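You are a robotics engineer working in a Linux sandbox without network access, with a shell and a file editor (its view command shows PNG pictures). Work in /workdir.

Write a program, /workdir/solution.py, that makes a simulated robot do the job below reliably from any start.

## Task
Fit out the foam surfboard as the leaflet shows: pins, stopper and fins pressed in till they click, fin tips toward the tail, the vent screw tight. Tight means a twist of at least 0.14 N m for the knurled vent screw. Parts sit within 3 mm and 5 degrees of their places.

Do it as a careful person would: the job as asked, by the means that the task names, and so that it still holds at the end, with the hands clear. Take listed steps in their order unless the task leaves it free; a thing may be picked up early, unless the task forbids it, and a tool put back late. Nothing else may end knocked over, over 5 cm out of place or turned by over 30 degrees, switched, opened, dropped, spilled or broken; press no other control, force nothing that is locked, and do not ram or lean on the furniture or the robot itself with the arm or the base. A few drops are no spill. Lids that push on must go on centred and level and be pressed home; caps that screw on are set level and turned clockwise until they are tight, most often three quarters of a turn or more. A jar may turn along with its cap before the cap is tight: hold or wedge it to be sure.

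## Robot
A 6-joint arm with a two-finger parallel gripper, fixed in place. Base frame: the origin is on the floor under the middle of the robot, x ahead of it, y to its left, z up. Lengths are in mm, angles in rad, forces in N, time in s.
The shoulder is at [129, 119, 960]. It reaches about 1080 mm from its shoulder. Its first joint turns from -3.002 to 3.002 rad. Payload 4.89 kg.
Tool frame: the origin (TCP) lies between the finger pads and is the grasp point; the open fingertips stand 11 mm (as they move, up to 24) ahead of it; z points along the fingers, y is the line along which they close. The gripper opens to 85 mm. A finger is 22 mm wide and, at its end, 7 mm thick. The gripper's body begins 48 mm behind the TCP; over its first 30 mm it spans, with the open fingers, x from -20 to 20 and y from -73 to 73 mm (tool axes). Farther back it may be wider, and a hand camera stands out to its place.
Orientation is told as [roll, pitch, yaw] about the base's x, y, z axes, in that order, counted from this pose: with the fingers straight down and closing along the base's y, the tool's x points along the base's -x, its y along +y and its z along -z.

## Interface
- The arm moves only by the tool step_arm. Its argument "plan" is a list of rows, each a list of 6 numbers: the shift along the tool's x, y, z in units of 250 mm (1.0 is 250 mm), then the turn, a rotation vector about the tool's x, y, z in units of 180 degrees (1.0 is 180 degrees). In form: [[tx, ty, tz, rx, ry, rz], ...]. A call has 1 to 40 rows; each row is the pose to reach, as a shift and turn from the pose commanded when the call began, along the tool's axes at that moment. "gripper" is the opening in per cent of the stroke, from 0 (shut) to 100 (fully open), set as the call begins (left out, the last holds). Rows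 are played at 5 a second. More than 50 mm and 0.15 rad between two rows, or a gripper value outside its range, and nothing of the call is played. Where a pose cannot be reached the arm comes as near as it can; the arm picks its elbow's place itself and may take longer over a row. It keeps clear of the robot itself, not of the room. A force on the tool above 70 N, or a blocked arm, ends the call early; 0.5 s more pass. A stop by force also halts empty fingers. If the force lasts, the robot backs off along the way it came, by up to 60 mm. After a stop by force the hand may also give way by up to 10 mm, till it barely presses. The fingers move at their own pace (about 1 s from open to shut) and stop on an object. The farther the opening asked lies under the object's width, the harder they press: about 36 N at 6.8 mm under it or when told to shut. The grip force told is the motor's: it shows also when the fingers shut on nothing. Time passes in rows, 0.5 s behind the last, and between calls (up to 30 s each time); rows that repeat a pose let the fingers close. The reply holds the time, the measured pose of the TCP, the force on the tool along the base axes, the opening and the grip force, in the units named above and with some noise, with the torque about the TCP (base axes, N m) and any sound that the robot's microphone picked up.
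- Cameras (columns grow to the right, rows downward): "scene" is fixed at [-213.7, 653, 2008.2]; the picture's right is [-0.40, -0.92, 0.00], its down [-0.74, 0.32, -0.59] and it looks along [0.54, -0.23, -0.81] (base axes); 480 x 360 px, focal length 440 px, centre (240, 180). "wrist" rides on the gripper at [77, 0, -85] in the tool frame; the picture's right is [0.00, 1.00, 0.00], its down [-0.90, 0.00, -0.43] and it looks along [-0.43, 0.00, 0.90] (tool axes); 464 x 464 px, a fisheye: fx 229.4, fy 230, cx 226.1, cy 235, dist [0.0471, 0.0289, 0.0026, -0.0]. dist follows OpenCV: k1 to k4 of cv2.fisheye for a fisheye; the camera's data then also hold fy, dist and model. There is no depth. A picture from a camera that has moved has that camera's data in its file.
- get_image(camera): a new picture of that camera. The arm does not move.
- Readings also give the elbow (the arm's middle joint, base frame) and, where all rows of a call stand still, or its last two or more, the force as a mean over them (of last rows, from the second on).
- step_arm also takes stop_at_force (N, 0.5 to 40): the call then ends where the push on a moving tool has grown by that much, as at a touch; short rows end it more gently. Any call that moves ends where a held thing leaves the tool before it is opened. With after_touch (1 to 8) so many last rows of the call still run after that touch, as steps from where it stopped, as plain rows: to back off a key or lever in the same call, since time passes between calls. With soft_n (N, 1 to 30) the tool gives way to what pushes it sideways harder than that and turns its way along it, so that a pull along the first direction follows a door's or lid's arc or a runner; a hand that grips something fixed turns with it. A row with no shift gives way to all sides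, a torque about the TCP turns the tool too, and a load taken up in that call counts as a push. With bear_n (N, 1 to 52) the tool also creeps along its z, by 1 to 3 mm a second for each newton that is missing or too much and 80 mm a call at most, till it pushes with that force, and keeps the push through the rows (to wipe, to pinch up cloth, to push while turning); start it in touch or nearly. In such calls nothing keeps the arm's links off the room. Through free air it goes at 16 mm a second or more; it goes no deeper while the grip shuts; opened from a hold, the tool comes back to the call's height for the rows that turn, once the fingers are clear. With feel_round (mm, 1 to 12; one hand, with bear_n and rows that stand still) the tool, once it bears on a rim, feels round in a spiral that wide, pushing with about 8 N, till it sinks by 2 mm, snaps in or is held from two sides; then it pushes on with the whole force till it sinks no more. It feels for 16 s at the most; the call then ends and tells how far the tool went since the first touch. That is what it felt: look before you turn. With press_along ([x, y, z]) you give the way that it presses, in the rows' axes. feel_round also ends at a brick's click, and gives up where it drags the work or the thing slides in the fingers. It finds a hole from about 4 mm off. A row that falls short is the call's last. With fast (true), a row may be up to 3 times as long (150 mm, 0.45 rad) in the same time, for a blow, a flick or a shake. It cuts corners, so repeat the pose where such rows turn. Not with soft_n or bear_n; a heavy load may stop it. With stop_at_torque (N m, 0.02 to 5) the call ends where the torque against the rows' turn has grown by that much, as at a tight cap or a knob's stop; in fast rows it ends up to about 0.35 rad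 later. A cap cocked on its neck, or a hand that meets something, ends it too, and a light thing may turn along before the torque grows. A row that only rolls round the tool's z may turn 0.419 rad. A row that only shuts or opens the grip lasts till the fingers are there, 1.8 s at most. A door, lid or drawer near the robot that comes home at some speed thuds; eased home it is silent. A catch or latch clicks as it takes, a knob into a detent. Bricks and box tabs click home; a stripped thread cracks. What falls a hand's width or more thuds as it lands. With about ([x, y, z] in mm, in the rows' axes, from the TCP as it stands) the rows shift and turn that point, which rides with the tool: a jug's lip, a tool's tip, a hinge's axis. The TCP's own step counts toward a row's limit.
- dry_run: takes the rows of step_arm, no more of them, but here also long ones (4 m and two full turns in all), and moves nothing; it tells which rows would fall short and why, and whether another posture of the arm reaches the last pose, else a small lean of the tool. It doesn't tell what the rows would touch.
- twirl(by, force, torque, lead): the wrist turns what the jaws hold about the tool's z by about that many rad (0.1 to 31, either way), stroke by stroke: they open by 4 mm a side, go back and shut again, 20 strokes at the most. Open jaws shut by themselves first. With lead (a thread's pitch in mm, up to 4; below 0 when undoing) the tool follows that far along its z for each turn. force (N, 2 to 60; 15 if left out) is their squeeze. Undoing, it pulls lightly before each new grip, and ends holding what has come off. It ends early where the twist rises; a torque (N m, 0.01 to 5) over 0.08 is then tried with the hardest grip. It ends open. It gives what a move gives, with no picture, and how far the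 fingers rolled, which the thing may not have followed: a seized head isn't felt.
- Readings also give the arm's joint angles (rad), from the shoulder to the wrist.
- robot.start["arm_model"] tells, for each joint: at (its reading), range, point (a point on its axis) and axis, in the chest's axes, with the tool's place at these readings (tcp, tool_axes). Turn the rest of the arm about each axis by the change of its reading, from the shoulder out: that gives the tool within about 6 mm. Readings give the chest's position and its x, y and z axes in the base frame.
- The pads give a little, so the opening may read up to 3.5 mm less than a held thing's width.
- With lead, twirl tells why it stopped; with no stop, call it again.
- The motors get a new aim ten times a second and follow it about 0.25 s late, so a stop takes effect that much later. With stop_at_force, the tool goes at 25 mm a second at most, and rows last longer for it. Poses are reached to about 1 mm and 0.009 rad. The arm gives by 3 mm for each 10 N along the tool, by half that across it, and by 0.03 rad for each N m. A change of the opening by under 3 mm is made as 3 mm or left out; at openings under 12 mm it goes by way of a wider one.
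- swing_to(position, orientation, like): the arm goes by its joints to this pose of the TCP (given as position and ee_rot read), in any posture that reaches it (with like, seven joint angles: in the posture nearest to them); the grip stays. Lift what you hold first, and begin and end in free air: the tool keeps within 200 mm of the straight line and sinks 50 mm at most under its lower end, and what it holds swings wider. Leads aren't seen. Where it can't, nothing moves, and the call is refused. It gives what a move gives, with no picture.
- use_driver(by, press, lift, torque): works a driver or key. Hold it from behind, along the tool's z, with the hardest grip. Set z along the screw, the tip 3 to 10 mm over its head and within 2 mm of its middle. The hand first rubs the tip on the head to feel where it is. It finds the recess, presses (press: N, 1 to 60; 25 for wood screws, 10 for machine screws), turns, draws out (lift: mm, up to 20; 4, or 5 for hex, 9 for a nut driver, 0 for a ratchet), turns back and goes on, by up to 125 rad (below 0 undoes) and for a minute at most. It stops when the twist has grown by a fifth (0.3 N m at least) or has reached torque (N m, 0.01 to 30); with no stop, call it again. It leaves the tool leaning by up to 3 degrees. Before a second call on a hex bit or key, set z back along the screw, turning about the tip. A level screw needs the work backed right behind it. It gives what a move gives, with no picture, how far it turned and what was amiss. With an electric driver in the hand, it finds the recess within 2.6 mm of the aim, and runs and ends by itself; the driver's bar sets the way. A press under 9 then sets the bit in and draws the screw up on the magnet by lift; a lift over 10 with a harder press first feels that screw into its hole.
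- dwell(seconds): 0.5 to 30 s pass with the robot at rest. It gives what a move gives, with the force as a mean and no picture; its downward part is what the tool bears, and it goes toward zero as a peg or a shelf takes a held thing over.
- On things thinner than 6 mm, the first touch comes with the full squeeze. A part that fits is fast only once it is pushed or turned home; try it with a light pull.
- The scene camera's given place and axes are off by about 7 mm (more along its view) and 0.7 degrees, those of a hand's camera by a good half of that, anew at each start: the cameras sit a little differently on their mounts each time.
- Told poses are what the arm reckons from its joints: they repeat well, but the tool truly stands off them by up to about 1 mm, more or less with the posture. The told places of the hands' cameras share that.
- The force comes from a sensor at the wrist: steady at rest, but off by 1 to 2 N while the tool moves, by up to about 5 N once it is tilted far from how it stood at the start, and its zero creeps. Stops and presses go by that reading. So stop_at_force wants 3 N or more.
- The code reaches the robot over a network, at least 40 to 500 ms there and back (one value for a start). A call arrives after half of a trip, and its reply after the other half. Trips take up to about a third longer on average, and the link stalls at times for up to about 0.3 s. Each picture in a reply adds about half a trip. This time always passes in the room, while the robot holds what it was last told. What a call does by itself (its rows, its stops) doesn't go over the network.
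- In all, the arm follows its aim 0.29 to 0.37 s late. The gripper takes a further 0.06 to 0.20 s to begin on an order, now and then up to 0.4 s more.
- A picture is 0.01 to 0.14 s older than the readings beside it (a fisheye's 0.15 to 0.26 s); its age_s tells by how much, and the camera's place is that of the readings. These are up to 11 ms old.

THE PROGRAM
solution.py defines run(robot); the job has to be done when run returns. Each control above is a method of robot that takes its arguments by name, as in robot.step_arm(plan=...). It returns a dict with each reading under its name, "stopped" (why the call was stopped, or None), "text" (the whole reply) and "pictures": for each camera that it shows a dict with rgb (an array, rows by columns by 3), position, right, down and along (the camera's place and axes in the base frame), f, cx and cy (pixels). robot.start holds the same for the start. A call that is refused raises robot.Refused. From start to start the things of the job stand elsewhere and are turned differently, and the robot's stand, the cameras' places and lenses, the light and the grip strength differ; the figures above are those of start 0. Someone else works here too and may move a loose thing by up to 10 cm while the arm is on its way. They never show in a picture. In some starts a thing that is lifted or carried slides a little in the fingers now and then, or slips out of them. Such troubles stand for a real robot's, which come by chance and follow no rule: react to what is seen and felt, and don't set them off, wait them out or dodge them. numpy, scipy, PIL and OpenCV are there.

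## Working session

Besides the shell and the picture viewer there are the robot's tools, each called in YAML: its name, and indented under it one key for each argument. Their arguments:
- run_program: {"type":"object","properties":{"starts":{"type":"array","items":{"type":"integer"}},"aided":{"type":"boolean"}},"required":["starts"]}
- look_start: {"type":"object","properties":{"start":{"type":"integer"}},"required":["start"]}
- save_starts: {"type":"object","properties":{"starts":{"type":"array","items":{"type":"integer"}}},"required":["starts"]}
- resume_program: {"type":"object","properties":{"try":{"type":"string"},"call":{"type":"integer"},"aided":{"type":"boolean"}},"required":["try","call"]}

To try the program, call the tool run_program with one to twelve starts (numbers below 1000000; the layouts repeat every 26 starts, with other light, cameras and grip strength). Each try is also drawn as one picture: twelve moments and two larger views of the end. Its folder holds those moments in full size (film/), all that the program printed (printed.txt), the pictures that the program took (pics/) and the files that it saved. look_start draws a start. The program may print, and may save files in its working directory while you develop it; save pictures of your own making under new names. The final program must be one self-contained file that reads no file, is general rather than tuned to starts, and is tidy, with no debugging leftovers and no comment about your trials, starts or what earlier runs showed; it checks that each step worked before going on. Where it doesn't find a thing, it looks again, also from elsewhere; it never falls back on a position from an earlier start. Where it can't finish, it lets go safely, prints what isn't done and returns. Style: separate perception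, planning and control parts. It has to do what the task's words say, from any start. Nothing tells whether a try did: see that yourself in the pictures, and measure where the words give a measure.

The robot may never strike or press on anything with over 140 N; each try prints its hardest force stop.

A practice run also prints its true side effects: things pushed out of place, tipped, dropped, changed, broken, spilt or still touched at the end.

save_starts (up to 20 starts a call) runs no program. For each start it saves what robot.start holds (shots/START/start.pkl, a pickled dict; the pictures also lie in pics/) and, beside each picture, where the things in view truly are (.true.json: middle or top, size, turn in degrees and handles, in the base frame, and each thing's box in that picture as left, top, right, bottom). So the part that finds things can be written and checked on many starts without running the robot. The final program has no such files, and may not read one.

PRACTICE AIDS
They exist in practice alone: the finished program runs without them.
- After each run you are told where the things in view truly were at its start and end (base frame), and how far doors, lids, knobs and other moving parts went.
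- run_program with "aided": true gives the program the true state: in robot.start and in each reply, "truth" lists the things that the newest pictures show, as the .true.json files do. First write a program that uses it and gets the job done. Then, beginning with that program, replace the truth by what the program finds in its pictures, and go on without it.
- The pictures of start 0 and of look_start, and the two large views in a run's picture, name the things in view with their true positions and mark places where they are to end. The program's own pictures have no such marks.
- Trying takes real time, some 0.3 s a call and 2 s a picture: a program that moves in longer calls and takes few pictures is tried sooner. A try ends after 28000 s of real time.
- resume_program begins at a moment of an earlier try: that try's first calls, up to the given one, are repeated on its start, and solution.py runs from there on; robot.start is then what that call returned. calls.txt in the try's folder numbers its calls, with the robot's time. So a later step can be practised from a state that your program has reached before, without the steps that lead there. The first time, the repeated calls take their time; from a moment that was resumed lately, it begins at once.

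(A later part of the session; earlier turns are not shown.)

```bash
cd /workdir; cat src/7_*.py
```

```text
# =============================================================================
# Control
# =============================================================================

GIVE = 0.3      # how far the arm yields to a push along the tool, in mm per N
TIGHT = 0.3     # the twist for the vent screw in N m: twice the least that counts as tight


class Mishap(Exception):
    """A step went wrong in a way that another attempt may mend."""


class Lost(Mishap):
    """A part is not where it was thought to be."""


class Arm:
    """The robot's calls, with poses given in a frame of the caller's choice."""

    def __init__(self, robot):
        self.robot = robot
        self.frame = np.eye(4)
        self.camera = Camera(robot.start["pictures"]["wrist"])
        self.linkage = Linkage(robot.start["arm_model"], np.array(robot.start["chest position"]))
        self.reply = robot.start
        self.sounds = ""

    def change_frame(self, frame):
        """Work from now on in a frame that is given in the present one."""
        self.frame = self.frame @ frame
        self.linkage.hub = place(inverse(frame), self.linkage.hub)

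    @property
    def tool(self):
        rotation = Rotation.from_euler("xyz", self.reply["ee_rot"]).as_matrix() @ DOWN
        return inverse(self.frame) @ pose(self.reply["position"], rotation)

    @property
    def opening(self):
        return float(np.clip(self.reply["gripper_width"], 0, FULL_OPENING))

    @property
    def force(self):
        return np.array(self.reply["wrist_force"]) @ self.frame[:3, :3]

    def note(self, reply):
        """Take in a call's reply. Gives why the call stopped, or None."""
        self.reply = reply
        self.sounds += " ".join(line for line in reply["text"].splitlines() if "heard" in line)
        stopped = reply["stopped"]
        if stopped and "left the tool" in stopped:
            raise Lost("the part slipped out of the fingers")
        return stopped

    def play(self, steps, opening=None, **options):
        """One call through poses that are given in the tool's frame."""
        plan = [[*(step[:3, 3] / 250).tolist(), *(turn_vector(step[:3, :3]) / math.pi).tolist()]
                for step in steps]
        if opening is not None:
            options["gripper"] = float(np.clip(100 * opening / FULL_OPENING, 0, 100))
        return self.note(self.robot.step_arm(plan=plan, **options))

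    def follow(self, tools, opening=None, **options):
        for first in range(0, len(tools), 24):
            stopped = self.play([inverse(self.tool) @ tool for tool in tools[first:first + 24]], opening, **options)
            if stopped:
                return stopped
        return None

    def go(self, tool, step=40.0, opening=None):
        """Move through free air."""
        stopped = self.follow(self.linkage.line(self.tool, tool, step), opening)
        if stopped or distance(self.tool, tool) > 15:
            raise Mishap(f"the arm was stopped on its way ({stopped})")

    def creep(self, tool, limit):
        """Move slowly till the push grows by `limit`. Gives whether it did."""
        return self.follow(self.linkage.line(self.tool, tool, 4, 0.04), stop_at_force=limit) is not None

    def bear(self, force, rows, **options):
        """Push straight down with a given force."""
        self.play([np.eye(4)] * rows, bear_n=force, press_along=(-self.tool[2, :3]).tolist(), **options)

    def ease(self, force):
        """Take back the give of the arm after a push, so that it bears no more."""
        self.play([pose(self.tool[2, :3] * GIVE * force)])

    def grip(self, opening):
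        self.play([np.eye(4)], opening)

    def twirl(self, **options):
        return self.note(self.robot.twirl(**options))

    def look(self):
        """A picture, taken once the arm has come to rest."""
        self.note(self.robot.dwell(seconds=0.5))
        picture = self.robot.get_image(camera="wrist")["pictures"]["wrist"]
        return View(self.camera, picture, self.frame, self.tool, self.opening)


class Hand:
    """Moves about the work, and takes, carries and fits one part at a time."""

    OFFSETS = sorted(lattice((-3, -3, 0), (3, 3, 0), 1.5).reshape(-1, 3), key=np.linalg.norm)

    def __init__(self, arm, planner):
        self.arm, self.planner = arm, planner
        self.part = None    # the part in the fingers
        self.load = None    # the same, with its pose in the tool's frame
        self.skews = []     # how far to the side the camera has seen held parts that were centred

    def travel(self, goal, opening=None):
        """Go to a pose by a route that keeps clear."""
        arm = self.arm
        route = self.planner.route(arm.tool, goal, max(opening or 0, arm.opening), self.load)
        if route is None:
            raise Mishap("there is no clear route")
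        for leg, waypoint in enumerate(route):
            wanted = opening if leg == 1 else None
            if wanted is not None or distance(arm.tool, waypoint) > 1.5 or np.abs(arm.tool - waypoint)[:3, :3].max() > 0.02:
                arm.go(waypoint, 40 if self.load is None else 25, wanted)

    def peek(self, eye):
        """A view from about the given place."""
        self.travel(self.planner.vantage(eye, self.arm.opening))
        return self.arm.look()

    # ---- taking and leaving ---------------------------------------------------

    def take(self, part, grasp, views):
        """Close the fingers on a part, after a last look at it."""
        arm, kind, others = self.arm, part.kind, self.planner.solids(skip=part)
        part.pose, tool = grasp.start, grasp.tool
        back = -tool[:3, 2] if grasp.run_in else Z
        tips = place(tool, Z * fingertip(grasp.opening))[2] - 11 * math.hypot(*tool[:2, 2])
        away = grasp.run_in or 14 + np.clip(part.exposed[:, 2].max() - tips, 0, 70)
        self.travel(arm.linkage.drawn_in(shifted(tool, back * away)), grasp.opening)
        last = arm.look()
        if fit_part(part, [last], slack_of(kind, 1, 1e-3, 0.01), others, (3, 2)).quality < 0.4:
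            raise Lost(f"the {kind.name} was moved")
        part.pose = fit_part(part, views + [last], slack_of(kind, 2, 1e-3, 0.02), others, (3, 2, 2)).pose
        tool = part.pose @ grasp.hold
        if not arm.creep(shifted(tool, back * 8), 6):
            arm.creep(tool, 6)
        if distance(arm.tool, tool) > 3.5:
            raise Lost(f"the fingers met something beside the {kind.name}")
        if grasp.scrapes:
            arm.creep(shifted(arm.tool, -Z * 8), 3)
            arm.go(shifted(arm.tool, Z * 2))
        offset = inverse(arm.tool) @ tool
        arm.grip(0)
        if not (10 if grasp.loose else grasp.width - 5) < arm.opening < grasp.width + 8:
            raise Lost(f"the fingers did not close on the {kind.name}")
        in_pads = pose(offset[:3, 3] * (1, 0, 1), turn(turn_vector(offset[:3, :3]) * Y))
        in_pads[1, 3] = np.median(self.skews or [0])
        self.part, self.load = part, Part(kind, in_pads @ inverse(grasp.hold), held=True)
        part.held = True

    @property
    def held_pose(self):
        return self.arm.tool @ self.load.pose

    def tool_for(self, frame):
        """The tool's pose that puts the held part at a given pose."""
        return frame @ inverse(self.load.pose)

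    def pads(self):
        """A frame between the pads, with y along their closing and z as near to up as can be."""
        tool = self.arm.tool
        side = tool[:3, 1]
        ahead = unit(np.cross(side, Z))
        return pose(place(tool, Z * (fingertip(self.arm.opening) - 8)), np.column_stack([ahead, side, np.cross(ahead, side)]))

    def check_hold(self):
        """Look at the held part, and take account of any slide in the fingers."""
        view, kind = self.arm.look(), self.load.kind
        held = Part(kind, self.held_pose, held=True)
        firm = fit_part(held, [view], (0.3, 0.5, 0.5, 0.005, 0.005, 0.005), axes=self.pads())
        loose = fit_part(held, [view], (0.5, 0.5, 4.0, 0.02, 0.05, 0.01), axes=self.pads())
        self.held_fits = (view, held, firm, loose)
        slid = np.abs(place(loose.pose, kind.corners) - place(firm.pose, kind.corners)).max() > 1.5
        fit = loose if slid and loose.quality > firm.quality - 0.03 else firm
        if fit.quality > 0.45:
            self.load.pose = inverse(view.tool) @ fit.pose
            if kind.form != "fin":
                self.skews.append(place(self.load.pose, Z * kind.height / 2)[1])
        return fit.quality

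    def leave_at(self, frame):
        """From now on the held part counts as standing at a pose."""
        if self.load is not None:
            self.part.pose, self.part.held = frame, False
        self.part = self.load = None

    def let_go(self):
        """Open the fingers and draw them clear."""
        arm = self.arm
        if self.load is not None:
            self.leave_at(self.held_pose)
        arm.grip(opening_for(arm.opening))
        for tool in self.planner.way_out(arm.tool, arm.opening, self.planner.obstacles())[0]:
            if arm.creep(tool, 12):
                raise Mishap("the fingers are caught")

    def make_safe(self):
        """Set down whatever is still held, and draw back."""
        arm = self.arm
        with suppress(Lost):
            if self.load is not None and arm.opening > 3:
                arm.creep(shifted(arm.tool, -Z * (self.held_pose[2, 3] - self.planner.bench)), 4)
        with suppress(Mishap):
            self.let_go()

    def slide(self, part, touch, goal):
        """Press on a flat part with the tips of the shut fingers, and draw it along."""
        arm, shift = self.arm, goal[:3, 3] - part.position
        self.travel(arm.linkage.drawn_in(shifted(touch.tool, Z * 40)), opening=0)
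        arm.go(shifted(touch.tool, Z * 8))
        if not arm.creep(shifted(touch.tool, -Z * 14), 4):
            raise Lost(f"the fingers did not meet the {part.kind.name}")
        down = (-arm.tool[2, :3]).tolist()
        arm.follow(arm.linkage.line(arm.tool, shifted(arm.tool, shift), 6), bear_n=6, press_along=down)
        part.pose = goal
        arm.go(shifted(arm.tool, Z * 30))

    # ---- moving a held part -------------------------------------------------

    def drag(self, goal):
        start = self.held_pose
        self.arm.go(self.tool_for(shifted(start, Z * 2)))
        self.arm.go(self.tool_for(shifted(goal, Z * 2)), 10)
        self.arm.creep(self.tool_for(shifted(goal, -Z)), 4)

    def carry(self, goal):
        """Lift the held part out of its place and bring it to a pose."""
        if self.arm.creep(shifted(self.arm.tool, Z * (self.load.kind.depth + 6)), 15):
            raise Mishap(f"the {self.load.kind.name} is caught")
        self.travel(self.tool_for(goal))

    def lay(self, goal):
        self.carry(shifted(goal, Z * 12))
        self.arm.creep(self.tool_for(goal), 4)

    def stick(self, hole):
        self.carry(shifted(hole, Z * (self.load.kind.depth + 14)))
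        if self.check_hold() < 0.25:
            raise Lost(f"the {self.load.kind.name} has turned in the fingers")
        self.enter(hole)

    def bring(self, seat):
        """Carry the held part to its seat and start it into the opening."""
        kind = self.load.kind
        if kind.form == "fin":
            self.carry(shifted(seat, Z * (kind.depth + 22)))
            self.stand_fin(seat)
            return
        self.carry(shifted(seat, (12, 0, kind.depth + 16)))
        self.check_hold()
        if kind is VENT:
            self.touch_down(seat)
            self.arm.bear(4, 5)
        else:
            self.enter(seat)

    def depth_in(self, hole):
        """How deep the held part's lower end is in an opening; `hole` is its pose when fully in."""
        return hole[2, 3] + self.load.kind.depth - self.held_pose[2, 3]

    def touch_down(self, hole, offset=0 * Y):
        """Lower the held part toward an opening till it is well in or meets something."""
        arm = self.arm
        mouth = self.tool_for(shifted(hole, offset + Z * self.load.kind.depth))
        arm.go(shifted(mouth, Z * 12), 10)
        if not arm.creep(shifted(mouth, Z * 4), 4):
            arm.creep(shifted(mouth, -Z * 9), 4)
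        return self.depth_in(hole)

    def enter(self, hole):
        """Get the held part into an opening, feeling for it if need be."""
        arm, kind = self.arm, self.load.kind
        for offset in self.OFFSETS[:5 if kind.form == "plug" else 21]:
            if self.touch_down(hole, offset) > 5:
                return
            arm.bear(8, 6, **({"feel_round": 5} if kind.form == "plug" else {}))
            arm.ease(8)
            if self.depth_in(hole) > 4:
                return
            arm.go(shifted(arm.tool, Z * 8))
            self.check_hold()
        raise Mishap(f"the {kind.name} does not go in")

    def stand_fin(self, seat):
        """Set a fin's tab on its slot. The camera sees it only edge on, so a slide is told by touch."""
        depth = self.touch_down(seat)
        if depth < -2:
            # It hangs lower than it was taken, and then it also droops toward its heavy tail.
            pads = pose(self.pads()[:3, 3])
            slide = pose(Z * (depth + 1.3), turn(self.held_pose[:3, 1] * -0.035))
            self.load.pose = inverse(self.arm.tool) @ pads @ slide @ inverse(pads) @ self.held_pose
            self.touch_down(seat)

    # ---- making a held part fast --------------------------------------------

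    def fasten(self, seat):
        """Take a part that has been started into its seat the rest of the way."""
        kind = self.load.kind
        if kind is BOX:
            self.lower()
        elif kind is VENT:
            self.screw(seat)
        elif kind.form == "fin" and self.depth_in(seat) < 4:
            self.work_in(seat)
        else:
            self.press(seat)
        self.leave_at(seat)

    def lower(self):
        """Let a box down into its pocket till the fingertips nearly meet the deck."""
        arm = self.arm
        arm.creep(shifted(arm.tool, Z * (1 + fingertip(arm.opening) - arm.tool[2, 3])), 6)

    def clicks(self, force):
        self.arm.sounds = ""
        self.arm.bear(force, 13)
        self.arm.ease(force)
        return "snap" in self.arm.sounds or "click" in self.arm.sounds

    def withstands_pull(self):
        self.arm.ease(16)
        pull = -self.arm.force[2]
        self.arm.ease(-8)
        return pull > 5

    def press(self, seat):
        """Push a part that stands in its seat down till it clicks."""
        if self.clicks(24) or self.clicks(32):
            return
        if self.depth_in(seat) < self.load.kind.depth - 3 or not self.withstands_pull():
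            raise Mishap(f"the {self.load.kind.name} did not click")

    def work_in(self, seat):
        """Press a fin whose tab rests on the mouth of its slot, trying to either side if it will not sink."""
        for aside in (1.3, -1.3, 2.6, -2.6, None):
            before = self.depth_in(seat)
            if self.clicks(24):
                return
            if self.depth_in(seat) - before > 3 or aside is None:
                raise Mishap(f"the {self.load.kind.name} went in aslant")
            self.arm.go(shifted(self.arm.tool, Z * 8))
            self.touch_down(seat, aside * Y)

    def screw(self, seat):
        """Turn the vent screw in till it is tight."""
        self.leave_at(seat)
        for _ in range(5):
            stopped = self.arm.twirl(by=12, force=15, torque=TIGHT, lead=1.75)
            if "torque asked" in self.arm.reply["text"]:
                return
            if stopped:
                break
        raise Mishap("the vent screw does not come tight")
```

```bash
cd /workdir; cat src/8_*.py; cat src/5_*.py
```

```text
# =============================================================================
# The job
# =============================================================================

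class Unfinished(Exception):
    """The job cannot be carried on."""


class Scout:
    """Takes the camera to where things can be seen, and keeps the planner's picture of them true."""

    STRETCHES = [(60, -310), (60, 310), (60, 0), (330, 0), (60, 540), (60, -540), (330, 330)]

    def __init__(self, hand, kinds):
        self.hand, self.arm, self.planner = hand, hand.arm, hand.planner
        self.kinds = kinds  # one entry for each part that the job needs
        self.lost = None    # the part that went missing last

    def view_from(self, tool):
        self.arm.go(self.arm.linkage.drawn_in(tool))
        return self.arm.look()

    # ---- finding the board --------------------------------------------------

    def lookouts(self):
        """Views from on high: from where the arm stands, then along arcs round the robot."""
        yield self.arm.look()
        hub, start = self.arm.linkage.hub, self.arm.tool[:3, 3]
        height = max(start[2], hub[2] + 170)
        self.arm.go(upright((*start[:2], height), heading(self.arm.tool @ pose(rotation=DOWN))))
        for radius, azimuths in ((520, (0, 0.6, -0.6)), (640, (-0.9, -0.3, 0.3, 0.9)),
                                 (520, (1.3, 0.6, 0, -0.6, -1.3))):
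            for azimuth in azimuths:
                spot = hub + turn(Z * azimuth) @ (radius, 0, height - hub[2])
                yield self.view_from(upright(spot, azimuth))

    def find_board(self):
        arm = self.arm
        for view in self.lookouts():
            board = spot_board(view, np.arange(view.eye[2] - 620, view.eye[2] - 160, 12.0))
            if board is None:
                continue
            over = board @ upright((90, 0, 210))
            arm.go(shifted(arm.tool, Z * max(0, over[2, 3] - arm.tool[2, 3])))
            board = spot_board(self.view_from(over), board[2, 3] + np.arange(-48, 49, 8.0))
            if board is not None and self.measure_board(board):
                return
        raise Unfinished("the board was not found")

    def measure_board(self, guess):
        """Look at the deck from several sides, and take up the board's frame if it fits."""
        arm = self.arm
        arm.change_frame(guess)
        views = [self.view_from(aimed(*stand)) for stand in (
            ((150, 0, 0), 130, 0, (0, 0, 0)),
            ((150, 110, 0), 70, 0, (0, 0, 0)),
            ((60, 30, 0), 110, 1.5, (0.3, 0, 0)),
            ((70, 0, 0), 110, 0, (0, -0.45, 0)),
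            ((50, -20, 0), 70, 0, (0, 0, 0)),
            ((60, -30, 0), 110, -1.5, (-0.3, 0, 0)),
            ((150, -100, 0), 70, 0, (0, 0, 0)),
            ((110, 0, 0), 120, 0, (0, 0.35, 0)))]
        fit = calibrate(views)
        arm.go(arm.linkage.drawn_in(upright((60, 0, 200))))
        if fit is None:
            arm.change_frame(inverse(arm.frame))
            return False
        arm.camera.white = deck_white(views)
        arm.camera.mount = fit[1]
        arm.change_frame(fit[0])
        return True

    # ---- finding the parts --------------------------------------------------

    def scan(self, x, y):
        """Four views of the stretch of bench or deck round a spot."""
        views = [self.hand.peek(np.array([x + dx, y + dy, 285.0]))
                 for dx, dy in ((0, -80), (0, 80), (-130, 80), (-130, -80))]
        low, high = np.array([x - 190, y - 170, -100]), (x + 150, y + 170, 60)
        return ColourVolume(views, low, high, 4, self.planner.solids(), self.planner.floors)

    def missing(self):
        return Counter(self.kinds) - Counter(part.kind for part in self.planner.parts)

    def survey(self):
        """Find all the parts; they are laid out upright on both sides of the board."""
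        parts = self.planner.parts
        volumes = [self.scan(*spot) for spot in self.STRETCHES[:2]]
        for kind, count in self.missing().items():
            parts += find_parts(volumes, kind, kind.rests[:1], parts, count)
        self.search()
        self.planner.learn_bench()

    def forget(self, part):
        self.planner.parts.remove(part)
        self.lost = part

    def search(self):
        """Look for missing parts, however they lie: first where the last was lost, then farther off."""
        parts = self.planner.parts
        near = np.maximum(self.lost.position[:2], (60, -np.inf)) if self.lost else (60, 280)
        for spot in [near] + sorted(self.STRETCHES, key=lambda spot: math.dist(spot, near)):
            if not self.missing():
                return
            volume = self.scan(*spot)
            for kind, count in self.missing().items():
                rests = kind.rests if self.lost else kind.rests[:1]
                for part in find_parts([volume], kind, rests, parts, count + 2):
                    if self.missing()[kind]:
                        part.home = self.lost.home if self.lost else None
                        parts.append(part)
                        try:
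                            self.examine(part)
                        except Lost:
                            parts.remove(part)
        if self.missing():
            raise Unfinished("not found: " + ", ".join(kind.name for kind in self.missing()))

    def close_views(self, part):
        """Two views of a part, one from each side."""
        aside = 95 if part.kind.form == "fin" else 70
        eyes = [part.middle + (-45, side * aside, 165) for side in (-1, 1)]
        return [self.hand.peek(eye) for eye in sorted(eyes, key=lambda eye: math.dist(eye, self.arm.tool[:3, 3]))]

    def examine(self, part):
        """Measure a part's pose afresh. Gives the views that show it."""
        views = self.close_views(part)
        fit = fit_resting(part, views, self.planner.solids(skip=part))
        self.last_fit = fit
        if not fit.good:
            raise Lost(f"the {part.kind.name} is not where it was")
        part.pose = fit.pose
        return views

    def sits_right(self, part):
        """Whether the pictures show a part in the pose that it was put in."""
        slack = np.array([0.3, 0.3, 3, 1, 1, 1]) * slack_of(part.kind, 1, 0.01, 0.01)
        fit = fit_part(part, self.close_views(part), slack, self.planner.solids(skip=part))
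        self.last_fit = fit
        off = np.abs(place(fit.pose, part.kind.corners) - place(part.pose, part.kind.corners)).max()
        return fit.quality > 0.45 and off < (4 if part.kind is PIN else 2.8)


class Fitter:
    """Carries out the leaflet's steps in their order, and checks each of them."""

    def __init__(self, robot):
        self.seats = leaflet()
        arm = Arm(robot)
        self.planner = Planner(arm.linkage)
        self.hand = Hand(arm, self.planner)
        self.scout = Scout(self.hand, [seat.kind for seat in self.seats])

    def choose(self, seat):
        """The part to use next: one that has strayed comes first, one that is hemmed in last."""
        def rank(part):
            laid_out = part.stands and part.position[2] < -20
            hemmed_in = laid_out and self.planner.fitting_move(part, seat) is None
            return laid_out, hemmed_in, distance(part.pose, seat.pose)

        fitted = [other.part for other in self.seats]
        spare = sorted((part for part in self.planner.parts if part.kind is seat.kind and part not in fitted), key=rank)
        return next((part for part in spare[:-1] if self.planner.next_move(part, seat)), spare[-1])

    def advance(self, seat, part):
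        """Bring a part one move nearer to being fast in its seat."""
        hand, kind = self.hand, part.kind
        views = self.scout.examine(part)
        move = self.planner.next_move(part, seat)
        if move is None:
            raise Unfinished(f"the {kind.name} lies where the fingers cannot take it")
        if move.manner == "slide":
            hand.slide(part, move.grasp, move.goal)
            return
        hand.take(part, move.grasp, views)
        if move.manner == "drag":
            hand.drag(move.goal)
        elif move.manner == "lay":
            hand.lay(move.goal)
        elif move.manner == "stick":
            hand.stick(move.goal)
        else:
            if kind is BOX or not seat.holds(part):
                hand.bring(move.goal)
            hand.fasten(move.goal)
        hand.let_go()
        if move.manner == "fit":
            if not self.scout.sits_right(part):
                raise Mishap(f"the {kind.name} does not sit right")
            seat.part = part

    def fill(self, seat):
        """Fit a part to a seat, starting afresh from what is seen after each mishap."""
        for _ in range(14):
            part = None
            try:
                self.scout.search()
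                part = self.choose(seat)
                self.advance(seat, part)
            except Mishap as mishap:
                print(f"{seat.name}: {mishap}")
                self.hand.make_safe()
                if isinstance(mishap, Lost) and part is not None:
                    self.scout.forget(part)
            if seat.part is not None:
                return
        raise Unfinished(f"the {seat.name} could not be fitted")

    def work(self):
        self.scout.find_board()
        self.scout.survey()
        for seat in self.seats:
            self.fill(seat)
        self.hand.peek(np.array([0, 0, 320.0]))


def run(robot):
    fitter = Fitter(robot)
    try:
        fitter.work()
    except (Unfinished, Mishap, robot.Refused) as trouble:
        print(f"Stopped: {trouble}")
        if fitter.hand.load is not None:
            with suppress(robot.Refused):
                fitter.hand.make_safe()
    left = [seat.name for seat in fitter.seats if seat.part is None]
    print("Not done: " + ", ".join(left) if left else "The board is fitted out.")
# =============================================================================
# Perception: the parts
# =============================================================================

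GOOD_FIT = 0.6


@dataclass
class Fit:
    pose: np.ndarray
    quality: float  # the share of the visible outline that lies on edges of the right colour
    doubt: float    # how far it could still be shifted along its x or y

    @property
    def good(self):
        return self.quality > GOOD_FIT and self.doubt < 1.5


def visible_outline(part, view, others):
    """The points of a part's silhouette that nothing hides, and the way out at each in the picture."""
    solids = part.solids
    points, ways = [], []
    for solid in solids:
        rim, way = solid.outline(view.eye, 2.0 / view.camera.focal[0])
        free = np.ones(len(rim), bool)
        for other in solids:
            if other is not solid:
                free &= np.isinf(other.entry(view.eye, rim + 0.5 * way - view.eye, 0.3))
        points.append(rim[free])
        ways.append(way[free])
    points, ways = np.vstack(points), np.vstack(ways)
    pixels = view.project(points)
    free = view.camera.covers(pixels)
    if part.may_be_sunk:
        free &= place(inverse(part.pose), points)[:, 2] > -0.5
    for other in view.hand + list(others):
        free &= other.entry(view.eye, points - view.eye, 1.0) > 0.995
    return points[free], unit(view.project(points + 0.2 * ways) - pixels)[free]


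def find_edges(view, colour, pixels, ways, reach):
    """Along each way: how many pixels off the part's colour ends, and how clearly it does."""
    offsets = np.arange(-reach - 3, reach + 3.1, 0.5)
    lines = pixels[:, None] + ways[:, None] * offsets[:, None]
    across = (ways @ [[0, 1], [-1, 0]])[:, None]
    colours = sum(sample(view.rgb, lines + k * across) for k in (-1, 0, 1)) / 3
    slope = ndimage.gaussian_filter1d(colours, 1.4, axis=1, order=1)
    contrast = np.linalg.norm(slope / (colours.mean(axis=1, keepdims=True) + 15), axis=-1)[:, 6:-6]
    like = ndimage.uniform_filter1d(sample(view.likeness(colour), lines), 3, axis=1)
    ending = np.clip(like[:, 2:-10] - like[:, 10:-2], 0, 1)
    offsets = offsets[6:-6]
    best = (contrast * (ending + 0.05) * (1 - 0.4 * (offsets / reach) ** 2))[:, 1:-1].argmax(axis=1) + 1
    rows = np.arange(len(best))
    before, peak, after = (contrast[rows, best + k] for k in (-1, 0, 1))
    refined = np.clip(0.5 * (after - before) / np.maximum(2 * peak - before - after, 1e-6), -1, 1)
    return offsets[best] + 0.5 * refined, ramp(ending[rows, best], 0.05, 0.5) * ramp(peak, 0.005, 0.03)


def fit_part(part, views, slack, others=(), reaches=(7, 5, 3, 2, 2), axes=None):
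    """Move a part's model onto its outline in the views.

    `slack` says how far it may be from where it is thought to be: three shifts
    and three turns, along its own axes or those given.
    """
    axes = part.pose if axes is None else axes
    slack, change = np.asarray(slack, float), np.zeros(6)

    def moved(change):
        return nudged(axes, change) @ inverse(axes) @ part.pose

    for reach in reaches:
        current = replace(part, pose=moved(change))
        probes = [moved(change + step) @ inverse(current.pose) for step in np.eye(6) * 1e-3]
        rows = []
        for view in views:
            points, ways = visible_outline(current, view, others)
            if len(points):
                pixels = view.project(points)
                slopes = [((view.project(place(probe, points)) - pixels) * ways).sum(axis=1) * 1e3
                          for probe in probes]
                rows.append(np.column_stack([*slopes, *find_edges(view, part.kind.colour, pixels, ways, reach)]))
        if not rows:
            return Fit(part.pose, 0.0, FAR)
        rows = np.vstack(rows)
        slopes, offsets, clarity = rows[:, :6], rows[:, 6], rows[:, 7]
        step = np.zeros(6)
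        for scale in (reach, reach / 2, reach / 3, reach / 3):
            weights = clarity / (1 + ((offsets - slopes @ step) / scale) ** 2)
            step = np.linalg.solve(slopes.T * weights @ slopes + np.diag(slack ** -2.0),
                                   slopes.T @ (weights * offsets) - change / slack ** 2)
        change += step
    support = clarity * ramp(np.abs(offsets - slopes @ step), 1.6, 0.8)
    firmness = support @ np.minimum(slopes[:, :2] ** 2, 4) + slack[:2] ** -2.0
    return Fit(moved(change), float(support.sum() / max(len(support), 16)), float(firmness.min() ** -0.5))


def slack_of(kind, shift, tilt, spin):
    return np.array([shift, shift, shift, tilt, tilt, 1e-4 if kind.form == "plug" else spin])


def levelled(kind, frame):
    """The pose at the nearest tilt that the part can rest at."""
    up = frame[2, :3]
    ups = np.array([turn(rest)[2] for rest in kind.rests])
    if kind.form == "plug":
        ups = ups[:, 2:] * Z + np.abs(ups[:, :1]) * unit(up * (1, 1, 0))
    elif kind.form == "box":
        ups = np.vstack([ups, ups * (1, -1, 1)])
    return frame @ pose(rotation=swing(ups[(ups @ up).argmax()], up))


def fit_resting(part, views, others):
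    """Fit a part whose tilt is unknown.

    A tilt that it can rest at is preferred, most of all down on the bench, where shadows blur its outline.
    """
    kind = part.kind
    free = fit_part(part, views, slack_of(kind, 8, 0.1, 0.2), others)
    if free.quality < 0.4 * GOOD_FIT:
        return free
    if free.quality < 0.85:
        free = fit_part(Part(kind, free.pose), views, slack_of(kind, 8, 0.15, 0.2), others)
    resting = Part(kind, levelled(kind, free.pose))
    level = fit_part(resting, views, slack_of(kind, 6, 1e-3, 0.1), others, (4, 3, 2, 2))
    allowance = 0.25 if level.good and free.pose[2, 3] < -20 else 0.07
    return level if level.quality > free.quality - allowance else free


def plausible(part, solids, floors):
    """Whether a part rests on something, and is sunk into nothing but a holder or an opening of the deck."""
    points = place(part.pose, part.kind.skin)
    if part.position[2] < -20:
        sunk = part.kind is not BOX
    else:
        sunk = any(math.dist(part.position[:2], spot) < 25 for spot in OPENINGS)
    if gap_to(solids + floors, part.exposed if sunk else points).min() < -5:
        return False
    gaps, lowered = (gap_to(solids + floors, points - Z * fall) for fall in (0, 9))
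    return not floors or bool((lowered < np.minimum(gaps, 0) - 1).any())


class ColourVolume:
    """A stretch of space with what several views show of each of its cells."""

    def __init__(self, views, low, high, step, solids, floors):
        self.views, self.solids, self.floors, self.step = views, solids, floors, step
        counts = np.ceil(np.subtract(high, low) / step)
        self.cells = lattice(low, low + counts * step, step).astype(np.float32)
        self.pixels = [view.project(self.cells).astype(np.float32) for view in views]
        self.visible = [np.linalg.norm(self.cells - view.eye, axis=-1) < sample(view.depths(solids), pixels) + 4
                        for view, pixels in zip(views, self.pixels)]

    def likeness(self, colour):
        total = sum(sample(view.likeness(colour), pixels) * visible
                    for view, pixels, visible in zip(self.views, self.pixels, self.visible))
        return (total / np.maximum(sum(self.visible), 2)) ** 2

    def guesses(self, kind, rests):
        """Poses at which the part's shape stands out in its colour, the likeliest first."""
        points = lattice(kind.corners.min(axis=0) - 12, kind.corners.max(axis=0) + 12, 2).reshape(-1, 3)
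        points = np.random.default_rng(0).permutation(points[points[:, 2] > 0])
        gaps = gap_to(kind.solids, points)
        inside, outside = points[gaps < -1][:70], points[(gaps > 4) & (gaps < 9)][:70]
        middle = inside.mean(axis=0)
        border = math.ceil(np.linalg.norm(outside - middle, axis=1).max() / self.step) + 1
        likeness = self.likeness(kind.colour)
        seeds = np.argwhere(likeness > 0.3)
        seeds = seeds[::len(seeds) // 40000 + 1]
        if not len(seeds):
            return []
        likeness = np.pad(likeness, border, mode="edge")
        strides = np.array(likeness.strides) // likeness.itemsize
        starts = (seeds + border) @ strides

        def mean_at(body, rotation):
            offsets = np.rint((body - middle) @ rotation.T / self.step).astype(int) @ strides
            return likeness.ravel()[starts[:, None] + offsets].mean(axis=1)

        found = []
        for rest in rests:
            round_about_z = kind.form == "plug" and abs(turn(rest)[2, 2]) > 0.99
            count = 1 if round_about_z else 18 if kind.form == "plug" else 48
            rotations = [turn(Z * k * 2 * math.pi / count) @ turn(rest) for k in range(count)]
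            scores = np.array([mean_at(inside, r) - 0.7 * mean_at(outside, r) for r in rotations])
            best, which = scores.max(axis=0), scores.argmax(axis=0)
            while best.max() > 0.12:
                index = best.argmax()
                rotation, centre = rotations[which[index]], self.cells[tuple(seeds[index])]
                found.append((best[index], pose(centre - rotation @ middle, rotation)))
                best[np.linalg.norm(seeds - seeds[index], axis=1) * self.step < 18] = 0
        return [frame for _, frame in sorted(found, key=lambda item: -item[0])]

    def fits(self, kind, rests, known, wanted):
        """Good fits of parts of a kind that are not among the known ones."""
        fits = []
        for guess in self.guesses(kind, rests)[:6 * wanted + 5 * len(rests)]:
            part = Part(kind, guess)
            certain = [Part(kind, fit.pose) for fit in fits if fit.quality > 0.9]
            if not any(overlap(part, other) for other in known + certain):
                fit = fit_resting(part, self.views, self.solids)
                if fit.good and plausible(Part(kind, fit.pose), self.solids, self.floors):
                    fits.append(fit)
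        return fits


def find_parts(volumes, kind, rests, known, wanted):
    """Up to `wanted` new parts of a kind, the best fits first."""
    fits = [fit for volume in volumes for fit in volume.fits(kind, rests, known, wanted)]
    parts = []
    for fit in sorted(fits, key=lambda fit: -fit.quality):
        part = Part(kind, fit.pose)
        if not any(overlap(part, other) for other in known + parts):
            parts.append(part)
    return parts[:wanted]


def overlap(part, other):
    """Whether two parts of one kind are so close that they must be the same."""
    return part.kind is other.kind and (
        min(gap_to(other.solids, part.middle), gap_to(part.solids, other.middle)) < 6)
```

```bash
cd /workdir; cat src/3_*.py src/4_*.py; cat dev/log.py dev/t1.py dev/drop.py; cat tmp/cfg.py tmp/fl.sh tmp/sm.sh tmp/ed.py
```

```text
# =============================================================================
# Perception: pictures
# =============================================================================

FAR = 5000.0


def ramp(values, zero, one):
    return np.clip((values - zero) / (one - zero), 0, 1)


class Camera:
    """The wrist camera's lens, and what is learnt about its mount and its colours."""

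    def __init__(self, picture):
        self.focal = np.array([picture["f"], picture.get("fy", picture["f"])])
        self.centre = np.array([picture["cx"], picture["cy"]])
        self.distortion = np.r_[np.asarray(picture["dist"], float)[::-1], 1.0]
        self.size = np.array(picture["rgb"].shape[1::-1])
        self.mount = np.eye(4)
        self.white = np.full(3, 220, np.float32)

    def pixels(self, rays):
        radius = np.hypot(rays[..., 0], rays[..., 1]) + 1e-9
        angle = np.arctan2(radius, rays[..., 2])
        scale = angle * np.polyval(self.distortion, angle ** 2) / radius
        return rays[..., :2] * scale[..., None] * self.focal + self.centre

    def rays(self, pixels):
        flat = (pixels - self.centre) / self.focal
        radius = np.linalg.norm(flat, axis=-1, keepdims=True)
        angles = np.linspace(0, 1.5, 600)
        angle = np.interp(radius, angles * np.polyval(self.distortion, angles ** 2), angles)
        return np.concatenate([unit(flat) * np.sin(angle), np.cos(angle)], axis=-1)

    def covers(self, pixels):
        """Whether pixels lie in the picture and inside the fisheye's circle."""
        inside = ((pixels >= 3) & (pixels <= self.size - 4)).all(axis=-1)
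        return inside & (np.linalg.norm(pixels - self.centre, axis=-1) < 0.55 * self.size[0])


class View:
    """One picture with the poses of the camera and the tool that took it."""

    def __init__(self, camera, picture, frame, tool, opening):
        self.camera, self.tool, self.opening = camera, tool, opening
        self.rgb = picture["rgb"].astype(np.float32)
        axes = np.column_stack([picture["right"], picture["down"], picture["along"]])
        self.told = inverse(frame) @ pose(picture["position"], Rotation.from_matrix(axes).as_matrix())
        self.pose = self.told @ camera.mount
        self.maps = {}

    @property
    def eye(self):
        return self.pose[:3, 3]

    def project(self, points):
        return self.camera.pixels((points - self.eye) @ self.pose[:3, :3])

    def rays(self, pixels):
        return self.camera.rays(pixels) @ self.pose[:3, :3].T

    @cached_property
    def hand(self):
        return [solid.placed(self.tool) for solid in hand_solids(self.opening)]

    def depths(self, solids=()):
        """For each pixel, how far the view is free of the hand and of these solids."""
        width, height = self.camera.size
        pixels = lattice((1.5, 1.5), (width - 2.5, height - 2.5), 4).transpose(1, 0, 2)
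        rays = self.rays(pixels)
        depth = np.where(self.camera.covers(pixels), FAR, 0)
        for solid, margin in [(s, 2.0) for s in self.hand] + [(s, 0.0) for s in solids]:
            depth = np.minimum(depth, solid.entry(self.eye, rays, margin))
        return cv2.resize(depth.astype(np.float32), (width, height), interpolation=cv2.INTER_NEAREST)

    @cached_property
    def clear(self):
        """1 where the picture shows the room, 0 where it shows the hand or nothing."""
        return (self.depths() == FAR).astype(np.float32)

    def sees(self, pixels):
        return sample(self.clear, pixels) > 0.9

    def likeness(self, colour):
        if colour not in self.maps:
            white = self.camera.white
            balanced = np.minimum(cv2.GaussianBlur(self.rgb, (0, 0), 0.7) / white, 255 / white.max())
            self.maps[colour] = colour_likeness(balanced, colour).astype(np.float32)
        return self.maps[colour]


def sample(image, pixels):
    """The image's values at any array of pixel positions."""
    flat = pixels.reshape(-1, 2)
    count = len(flat)
    rows = np.zeros((count // 512 + 1, 512, 2), np.float32)
    rows.reshape(-1, 2)[:count] = flat
    values = cv2.remap(image, rows, None, cv2.INTER_LINEAR)
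    return values.reshape(-1, *image.shape[2:])[:count].reshape(pixels.shape[:-1] + image.shape[2:])


def colour_likeness(rgb, colour):
    """From 0 to 1: how much each pixel looks like a part's colour; the deck is (1, 1, 1)."""
    red, green, blue = np.moveaxis(np.log(rgb + 0.035), -1, 0)
    warm, yellow = red - green, green - blue
    if colour == "red":
        return ramp(warm - yellow, 0.15, 0.4) * ramp(warm, 0.25, 0.45)
    if colour == "brass":
        return (ramp(yellow - 1.5 * warm, 0.15, 0.35) * ramp(warm, -0.15, -0.03)
                * ramp(warm - 0.3 * yellow, 0.28, 0.15))
    if colour == "orange":
        return (ramp(warm - 0.33 * np.minimum(yellow, 0.8), 0.17, 0.28)
                * ramp(warm - yellow, 0.6, 0.35))
    if colour == "green":
        return ramp(warm, -0.03, -0.15) * ramp(yellow, 0.08, 0.22)
    if colour == "teal":
        return ramp(warm - 0.6 * yellow, -0.03, -0.14) * ramp(yellow, 0.42, 0.3) * ramp(yellow, -0.24, -0.14)
    return ramp(rgb.max(axis=-1), 0.62, 0.48) * ramp(warm + yellow, 0.38, 0.2) * ramp(warm, -0.25, -0.12)


# =============================================================================
# Perception: the board, and the camera's mount
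# =============================================================================

def deck_pattern():
    """Points of the deck in and around its openings, and whether each is bare white."""
    around = [(math.cos(a), math.sin(a)) for a in np.arange(8) * math.pi / 4]
    dark = [np.add(ring, np.multiply(way, 9)) for ring in (VENT_RING, LEASH_RING) for way in around]
    bare = [np.add(ring, np.multiply(way, 27)) for ring in (VENT_RING, LEASH_RING) for way in around]
    for spot, x in itertools.product(POCKETS.values(), (-42, -14, 14, 42)):
        dark += [np.add(spot, (x, y)) for y in (-7, 7)]
        bare += [np.add(spot, (x, y)) for y in (-20, 20)]
    bare += [(x, y) for x in (20, 80, 200) for y in (-60, 60)]
    points = np.column_stack([dark + bare, np.zeros(len(dark) + len(bare))])
    return points, np.arange(len(points)) >= len(dark)


def board_pose(numbers):
    return pose(numbers[:3], turn(Z * numbers[3]))


def spot_board(view, heights):
    """The board's pose from one picture, or None: its pattern is tried round each green spot."""
    points, bare = deck_pattern()
    blue = cv2.GaussianBlur(view.rgb[..., 2], (0, 0), 1.0)
    shade = np.minimum(blue / (cv2.dilate(blue, np.ones((31, 31))) + 1), 0.9)

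    def match(spots):
        pixels = view.project(spots)
        weight = view.sees(pixels) + 1e-6
        weight /= weight.sum(axis=-1, keepdims=True)
        seen, meant = (v - (v * weight).sum(axis=-1, keepdims=True) for v in (sample(shade, pixels), bare))
        spread = np.sqrt((weight * seen ** 2).sum(axis=-1) * (weight * meant ** 2).sum(axis=-1))
        share = (weight > 1e-4).mean(axis=-1)
        return (weight * seen * meant).sum(axis=-1) / (spread + 1e-3) * np.minimum(1, share / 0.8)

    count, _, stats, centres = cv2.connectedComponentsWithStats(
        (view.likeness("green") * view.clear > 0.5).astype(np.uint8))
    yaws = np.arange(240) * math.pi / 120
    turned = np.array([(points - (*LEASH_RING, 0)) @ turn(Z * yaw).T for yaw in yaws])
    best, found = 0.68, None
    for index in sorted(range(1, count), key=lambda i: -stats[i, cv2.CC_STAT_AREA])[:10]:
        ray = view.rays(centres[index])
        if stats[index, cv2.CC_STAT_AREA] < 15 or ray[2] > -0.4:
            continue
        rings = view.eye + np.outer((heights - view.eye[2]) / ray[2], ray)
        scores = match(rings[:, None, None] + turned)
        level, yaw = np.unravel_index(scores.argmax(), scores.shape)
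        guess = np.r_[rings[level] - turn(Z * yaws[yaw]) @ (*LEASH_RING, 0), yaws[yaw]]
        fit = minimize(lambda numbers: -match(place(board_pose(numbers), points)), guess,
                       method="Nelder-Mead",
                       options={"initial_simplex": guess + np.eye(5, 4) * (4, 4, 8, 0.02), "maxfev": 150})
        if -fit.fun > best:
            best, found = -fit.fun, board_pose(fit.x)
    return found


def find_circle(view, centre, radius, reach):
    """The pixel at the middle of a dark disc of the deck that lies near `centre`, or None."""
    blue, step = np.ascontiguousarray(view.rgb[..., 2]), 0.5
    half = round(1.5 * radius + 1)
    disc = np.linalg.norm(lattice((-half, -half), (half, half), step), axis=-1) > radius
    span = np.array([half + reach, half + reach, 0])
    patch = sample(blue, view.project(centre + lattice(-span, span, step)[:, :, 0]))
    scores = cv2.matchTemplate(patch, disc.astype(np.float32), cv2.TM_CCOEFF_NORMED)
    if scores.max() < 0.7:
        return None
    centre = centre + np.r_[np.array(np.unravel_index(scores.argmax(), scores.shape)) * step - reach, 0]
    angles = np.arange(32) * math.pi / 16
    spokes = np.column_stack([np.cos(angles), np.sin(angles), np.zeros(32)])
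    radii = radius + np.arange(-25, 26) / 10
    terms = spokes + Z
    for _ in range(2):
        pixels = view.project(centre + spokes[:, None] * radii[:, None])
        if not view.sees(pixels).all():
            return None
        rise = ndimage.gaussian_filter1d(sample(blue, pixels), 5, axis=1, order=1, mode="nearest")
        edges = radii[rise.argmax(axis=1)]
        fit = least_squares(lambda x: terms @ x - edges, (0, 0, radius), loss="soft_l1", f_scale=0.2)
        centre = centre + (*fit.x[:2], 0)
    return view.project(centre) if fit.fun.std() < 0.5 else None


def calibrate(views):
    """Fit the board's pose and the camera's mount to the deck's holes and rings.

    The views are in the frame of a rough guess at the board. Gives both poses,
    or None if too few circles agree.
    """
    circles = np.array(CIRCLES, float)
    centres = circles * (1, 1, 0)
    camera = views[0].camera
    looseness = np.array([50, 50, 50, 0.5, 8, 8, 8, 0.02, 0.02, 0.02])
    numbers = np.zeros(10)

    def mounted(numbers):
        for view in views:
            view.pose = nudged(view.told @ camera.mount, numbers[4:])
        return place(board_pose(numbers), centres)

    def misses(numbers):
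        spots = mounted(numbers)
        shown = {view: view.project(spots) for view in views}
        errors = [shown[view][index] - pixel for view, index, pixel in sightings]
        return np.r_[np.ravel(errors), 0.3 * numbers / looseness]

    for reach in (18, 6, 3):
        spots = mounted(numbers)
        sightings = [(view, index, find_circle(view, spots[index], circles[index, 2], reach))
                     for view in views for index in range(len(circles))]
        sightings = [sighting for sighting in sightings if sighting[2] is not None]
        if len(sightings) < 2.5 * len(views):
            return None
        for scale in (3.0, 0.4):
            fit = least_squares(misses, numbers, loss="cauchy", f_scale=scale, x_scale=looseness)
            numbers = fit.x
    if len(sightings) < 4 * len(views) or np.median(np.abs(fit.fun)) > 0.4:
        return None
    return board_pose(numbers), nudged(camera.mount, numbers[4:])


def deck_white(views):
    """The colour of the bare deck; its hue is taken where the picture is not burnt out."""
    points, bare = deck_pattern()
    colours = []
    for view in views:
        pixels = view.project(points[bare])
        colours.append(sample(view.rgb, pixels)[view.sees(pixels)])
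    colours = np.vstack(colours)
    peaks = colours.max(axis=1)
    sound = colours[peaks <= max(245, np.percentile(peaks, 10))]
    return (np.median(sound / sound[:, 2:], axis=0) * np.median(colours[:, 2])).astype(np.float32)



# ---- dev harness ----
import pickle, sys, time, traceback
LOG=[]; _f=open('log.txt','w')
def L(*a): print(*a,file=_f,flush=True)
_look=Arm.look
def look(self):
    v=_look(self); r=self.robot
    caller=' < '.join(f.name for f in traceback.extract_stack()[-2:-6:-1])
    LOG.append(dict(n=len(LOG),tag=caller,frame=self.frame.copy(),tool=v.tool,opening=v.opening,mount=self.camera.mount.copy(),white=self.camera.white.copy(),truth=TRUTH[0],clock=self.reply['clock']))
    L('look',len(LOG)-1,caller); return v
Arm.look=look
TRUTH=[None]
class Spy:
    def __init__(s,r): s.r=r; s.start=r.start; s.Refused=r.Refused; s.n=0
    def __getattr__(s,name):
        def call(**k):
            rep=getattr(s.r,name)(**k); s.n+=1
            if 'truth' in rep: TRUTH[0]=rep['truth']
            if name not in('get_image',) and not (name=='dwell' and 'heard' not in rep['text']):
                keys=('clock','position','ee_rot','wrist_force','torque','gripper_width','grasp_force','joint','elbow','chest','stops so far')
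                ex=' | '.join(l for l in rep['text'].split('\n') if not l.startswith(keys))
                A=ARM[0]; p=place(inverse(A.frame),np.array(rep.get('position',(0,0,0)))) if A else 0
                L(' #%d'%s.n,name,len(k.get('plan',[])),{a:(round(b,1) if isinstance(b,float) else b) for a,b in k.items() if a not in('plan','press_along')} or '','t',rep.get('clock'),'p',np.round(p,1),'F',rep.get('wrist_force'),'T',rep.get('torque'),'w',rep.get('gripper_width'),ex.replace("the commanded pose now lies on the row's line, as far along as the tool got",'')[:400])
            return rep
        return call
ARM=[None]
_ai=Arm.__init__
def _init(self,robot): _ai(self,robot); ARM[0]=self
Arm.__init__=_init
def dump(): pickle.dump(LOG,open('views.pkl','wb'))

KIND={'fin box':(BOX,-4),'push pin':(PIN,-3.5),'knurled vent screw':(VENT,1),'leash stopper':(STOPPER,0),'side fin':(SIDE_FIN,42.5),'centre fin':(CENTRE_FIN,47.5)}
def true_of(part):
    out=[]
    for x in TRUTH[0] or []:
        if x['name'] in KIND and KIND[x['name']][0] is part.kind:
            k,dz=KIND[x['name']]; T=inverse(ARM[0].frame)@pose(x['centre'],turn(Z*math.radians(x['yaw']+90)))@pose((10.5 if k.form=='fin' else 0,0,-dz))
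            out.append((distance(T,part.pose),(T[:3,3]-part.position).round(1).tolist(),x['tilt']))
    return min(out)[1:] if out else None
def delta(a,b):
    d=inverse(a)@b; return '%s %s'%(d[:3,3].round(1).tolist(),np.degrees(turn_vector(d[:3,:3])).round(1).tolist())
def wrapm(cls,name,after=None,before=None):
    f=getattr(cls,name)
    def g(self,*a,**k):
        if before: L('>',name,before(self,*a))
        try: r=f(self,*a,**k)
        except Exception as e: L('!!',name,repr(e)); raise
        if after: L('=',name,after(self,*a))
        return r
    setattr(cls,name,g)
def ps(p): return '%s %s h%.1f lean%.1f true-est %s'%(p.kind.name,p.position.round(1).tolist(),math.degrees(heading(p.pose)),math.degrees(lean(p.pose)),true_of(p))
def tl(T): return '%s yaw%.0f'%(np.degrees(turn_vector(swing(-Z,T[:3,2]))[:2]).round().tolist(),math.degrees(tool_yaw(T)))
wrapm(Fitter,'fill',before=lambda s,seat:seat.name)
wrapm(Scout,'examine',after=lambda s,p:'q%.2f '%s.last_fit.quality+ps(p))
wrapm(Hand,'take',after=lambda s,p,m,v:ps(p))
_nm=Planner.next_move
def next_move(s,p,seat):
    t=time.time(); m=_nm(s,p,seat)
    if m: L('> move %s tilt %s -> %s at %s w%.0f %s %.0fs'%(m.manner,tl(m.grasp.tool),tl(m.goal@m.grasp.hold),m.goal[:3,3].round().tolist(),m.grasp.width,'loose'*m.grasp.loose+' run_in'*(m.grasp.run_in>0),time.time()-t))
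    else: pickle.dump(([(q.kind.name,q.pose,q.home) for q in s.parts],s.parts.index(p),seat.name,s.linkage.__dict__,s.bench,[f.corners for f in s.floors],[f.corners for f in s.unseen]),open('none_%d.pkl'%len(LOG),'wb'))
    return m
Planner.next_move=next_move
def _h(s):
    v,h,f,l=s.held_fits; return 'firm q%.2f %s | loose q%.2f %s | true-prior %s'%(f.quality,delta(h.pose,f.pose),l.quality,delta(h.pose,l.pose),true_of(h))
wrapm(Hand,'check_hold',after=_h)
wrapm(Hand,'touch_down',after=lambda s,g,o=0*Y:'%s depth %.1f true %s'%(np.round(o,1).tolist(),s.depth_in(g),true_of(Part(s.load.kind,s.held_pose))))
wrapm(Scout,'scan',before=lambda s,x,y:'%.0f %.0f %s'%(x,y,[k.name for k in s.missing()]))
wrapm(Scout,'sits_right',after=lambda s,p:'q%.2f %s true %s'%(s.last_fit.quality,delta(p.pose,s.last_fit.pose),true_of(p)))
_run=run
def run(robot):
    try: _run(Spy(robot))
    finally: dump()
# forced drops (development only): DROPS = how often each seat's part is dropped, ORDER = seats to fill
_travel=Hand.travel; _fill=Fitter.fill; LEFT=[0]; RNG=[None]
def travel(self,goal,opening=None):
    if self.load is not None and LEFT[0]>0 and distance(goal,self.arm.tool)>60:
        LEFT[0]-=1; arm=self.arm
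        route=self.planner.route(arm.tool,goal,arm.opening,self.load); arm.go(route[0],25)
        rows=[t for a,b in zip(route[:-2],route[1:-1]) for t in arm.linkage.line(a,b,25)]
        k=max(1,min(len(rows),int(len(rows)*RNG[0].uniform(*SPAN)))); arm.follow(rows[:k])
        L('DROP at',arm.tool[:3,3].round())
        try: arm.follow(rows[k:k+3] or rows[-1:],opening=opening_for(arm.opening))
        except Lost: pass
        arm.grip(0)
        raise Lost('dropped on purpose')
    return _travel(self,goal,opening)
Hand.travel=travel
def work(self):
    self.scout.find_board(); self.scout.survey()
    RNG[0]=np.random.default_rng(SEED+int(self.hand.arm.robot.start["pictures"]["wrist"]["rgb"].sum()))
    for i in ORDER:
        LEFT[0]=DROPS.get(i,0)
        if self.scout.kinds.count(self.seats[i].kind)<=sum(s.part is not None and s.kind is self.seats[i].kind for s in self.seats): continue
        try: self.fill(self.seats[i])
        except (Unfinished,Mishap) as e:
            print('FAILED',self.seats[i].name,e); L('FAILED',e)
            if i<3: return
            if self.hand.load is not None: self.hand.make_safe()
            k=self.seats[i].kind; bad=[p for p in self.planner.parts if p.kind is k and not p.stands]
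            for p in bad:
                self.planner.parts.remove(p); self.planner.unseen+=p.solids
            for k,n in self.scout.missing().items():
                for _ in range(n): self.scout.kinds.remove(k)
Fitter.work=work
SEED=2; SPAN=(0.65,1.0); ORDER=[0,1,2,3,4,5,6,7,8,11,12,13]; DROPS={11:1,12:1,13:1}
#!/bin/bash
# fl.sh run [from-seat]: compact recovery story
awk -v s="> fill ${2:-}" 'index($0,s)==1&&(s=="> fill "||$0==s){f=1} f' /workdir/runs/$1/log.txt | awk '
/^> fill/{hdr=$0; n=0; next}
/^= examine/{ex=$0; sub(/= examine /,"",ex); sub(/ true-est.*/,"",ex); sub(/(side fin|centre fin|fin box|pin|vent screw|leash stopper) /,"",ex); next}
/^> move/{mv=$0; sub(/> move /,"",mv); gsub(/\.0/,"",mv); sub(/tilt /,"",mv); pend=1; next}
/^look.*take/||/bear_n.: 6/{if(pend&&(hdr==""||mv!~/^fit/)){if(hdr){print hdr;hdr=""}; print "  "ex" | "mv} pend=0; td=0}
/^= touch_down/{td++; if(td==3||td==10) print "    touch x"td}
/^DROP|^!!|^FAILED|left the tool/{if(hdr){print hdr;hdr=""}; l=$0; if(l~/left the tool/) l="slip"; print "    "substr(l,1,80)}' | cut -c1-150
#!/bin/bash
# summary of a run's log: per seat, number of calls, touches, troubles
for d in "$@"; do echo "== $d"; awk '/^> fill/{if(n)printf "%s:%d%s ",n,c,(t?"/t"t:""); n=substr($3,1,1) substr($4,1,1) substr($5,1,1); c=0;t=0} /^ #/{c++} /changed by as much/{t++} END{printf "%s:%d\n",n,c}' /workdir/runs/$d/log.txt; grep -n "^!!\|left the tool\|> move [dsl]" /workdir/runs/$d/log.txt | cut -c1-150; done
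def sub(f,a,b):
    f='/workdir/src/'+{'g':'1_geometry','m':'2_models','v':'3_views','b':'4_board','q':'5_parts','p':'6_planning','c':'7_control','j':'8_job'}[f]+'.py' if len(f)==1 else f
    s=open(f).read(); assert s.count(a)==1,(f,a,s.count(a)); open(f,'w').write(s.replace(a,b))
```

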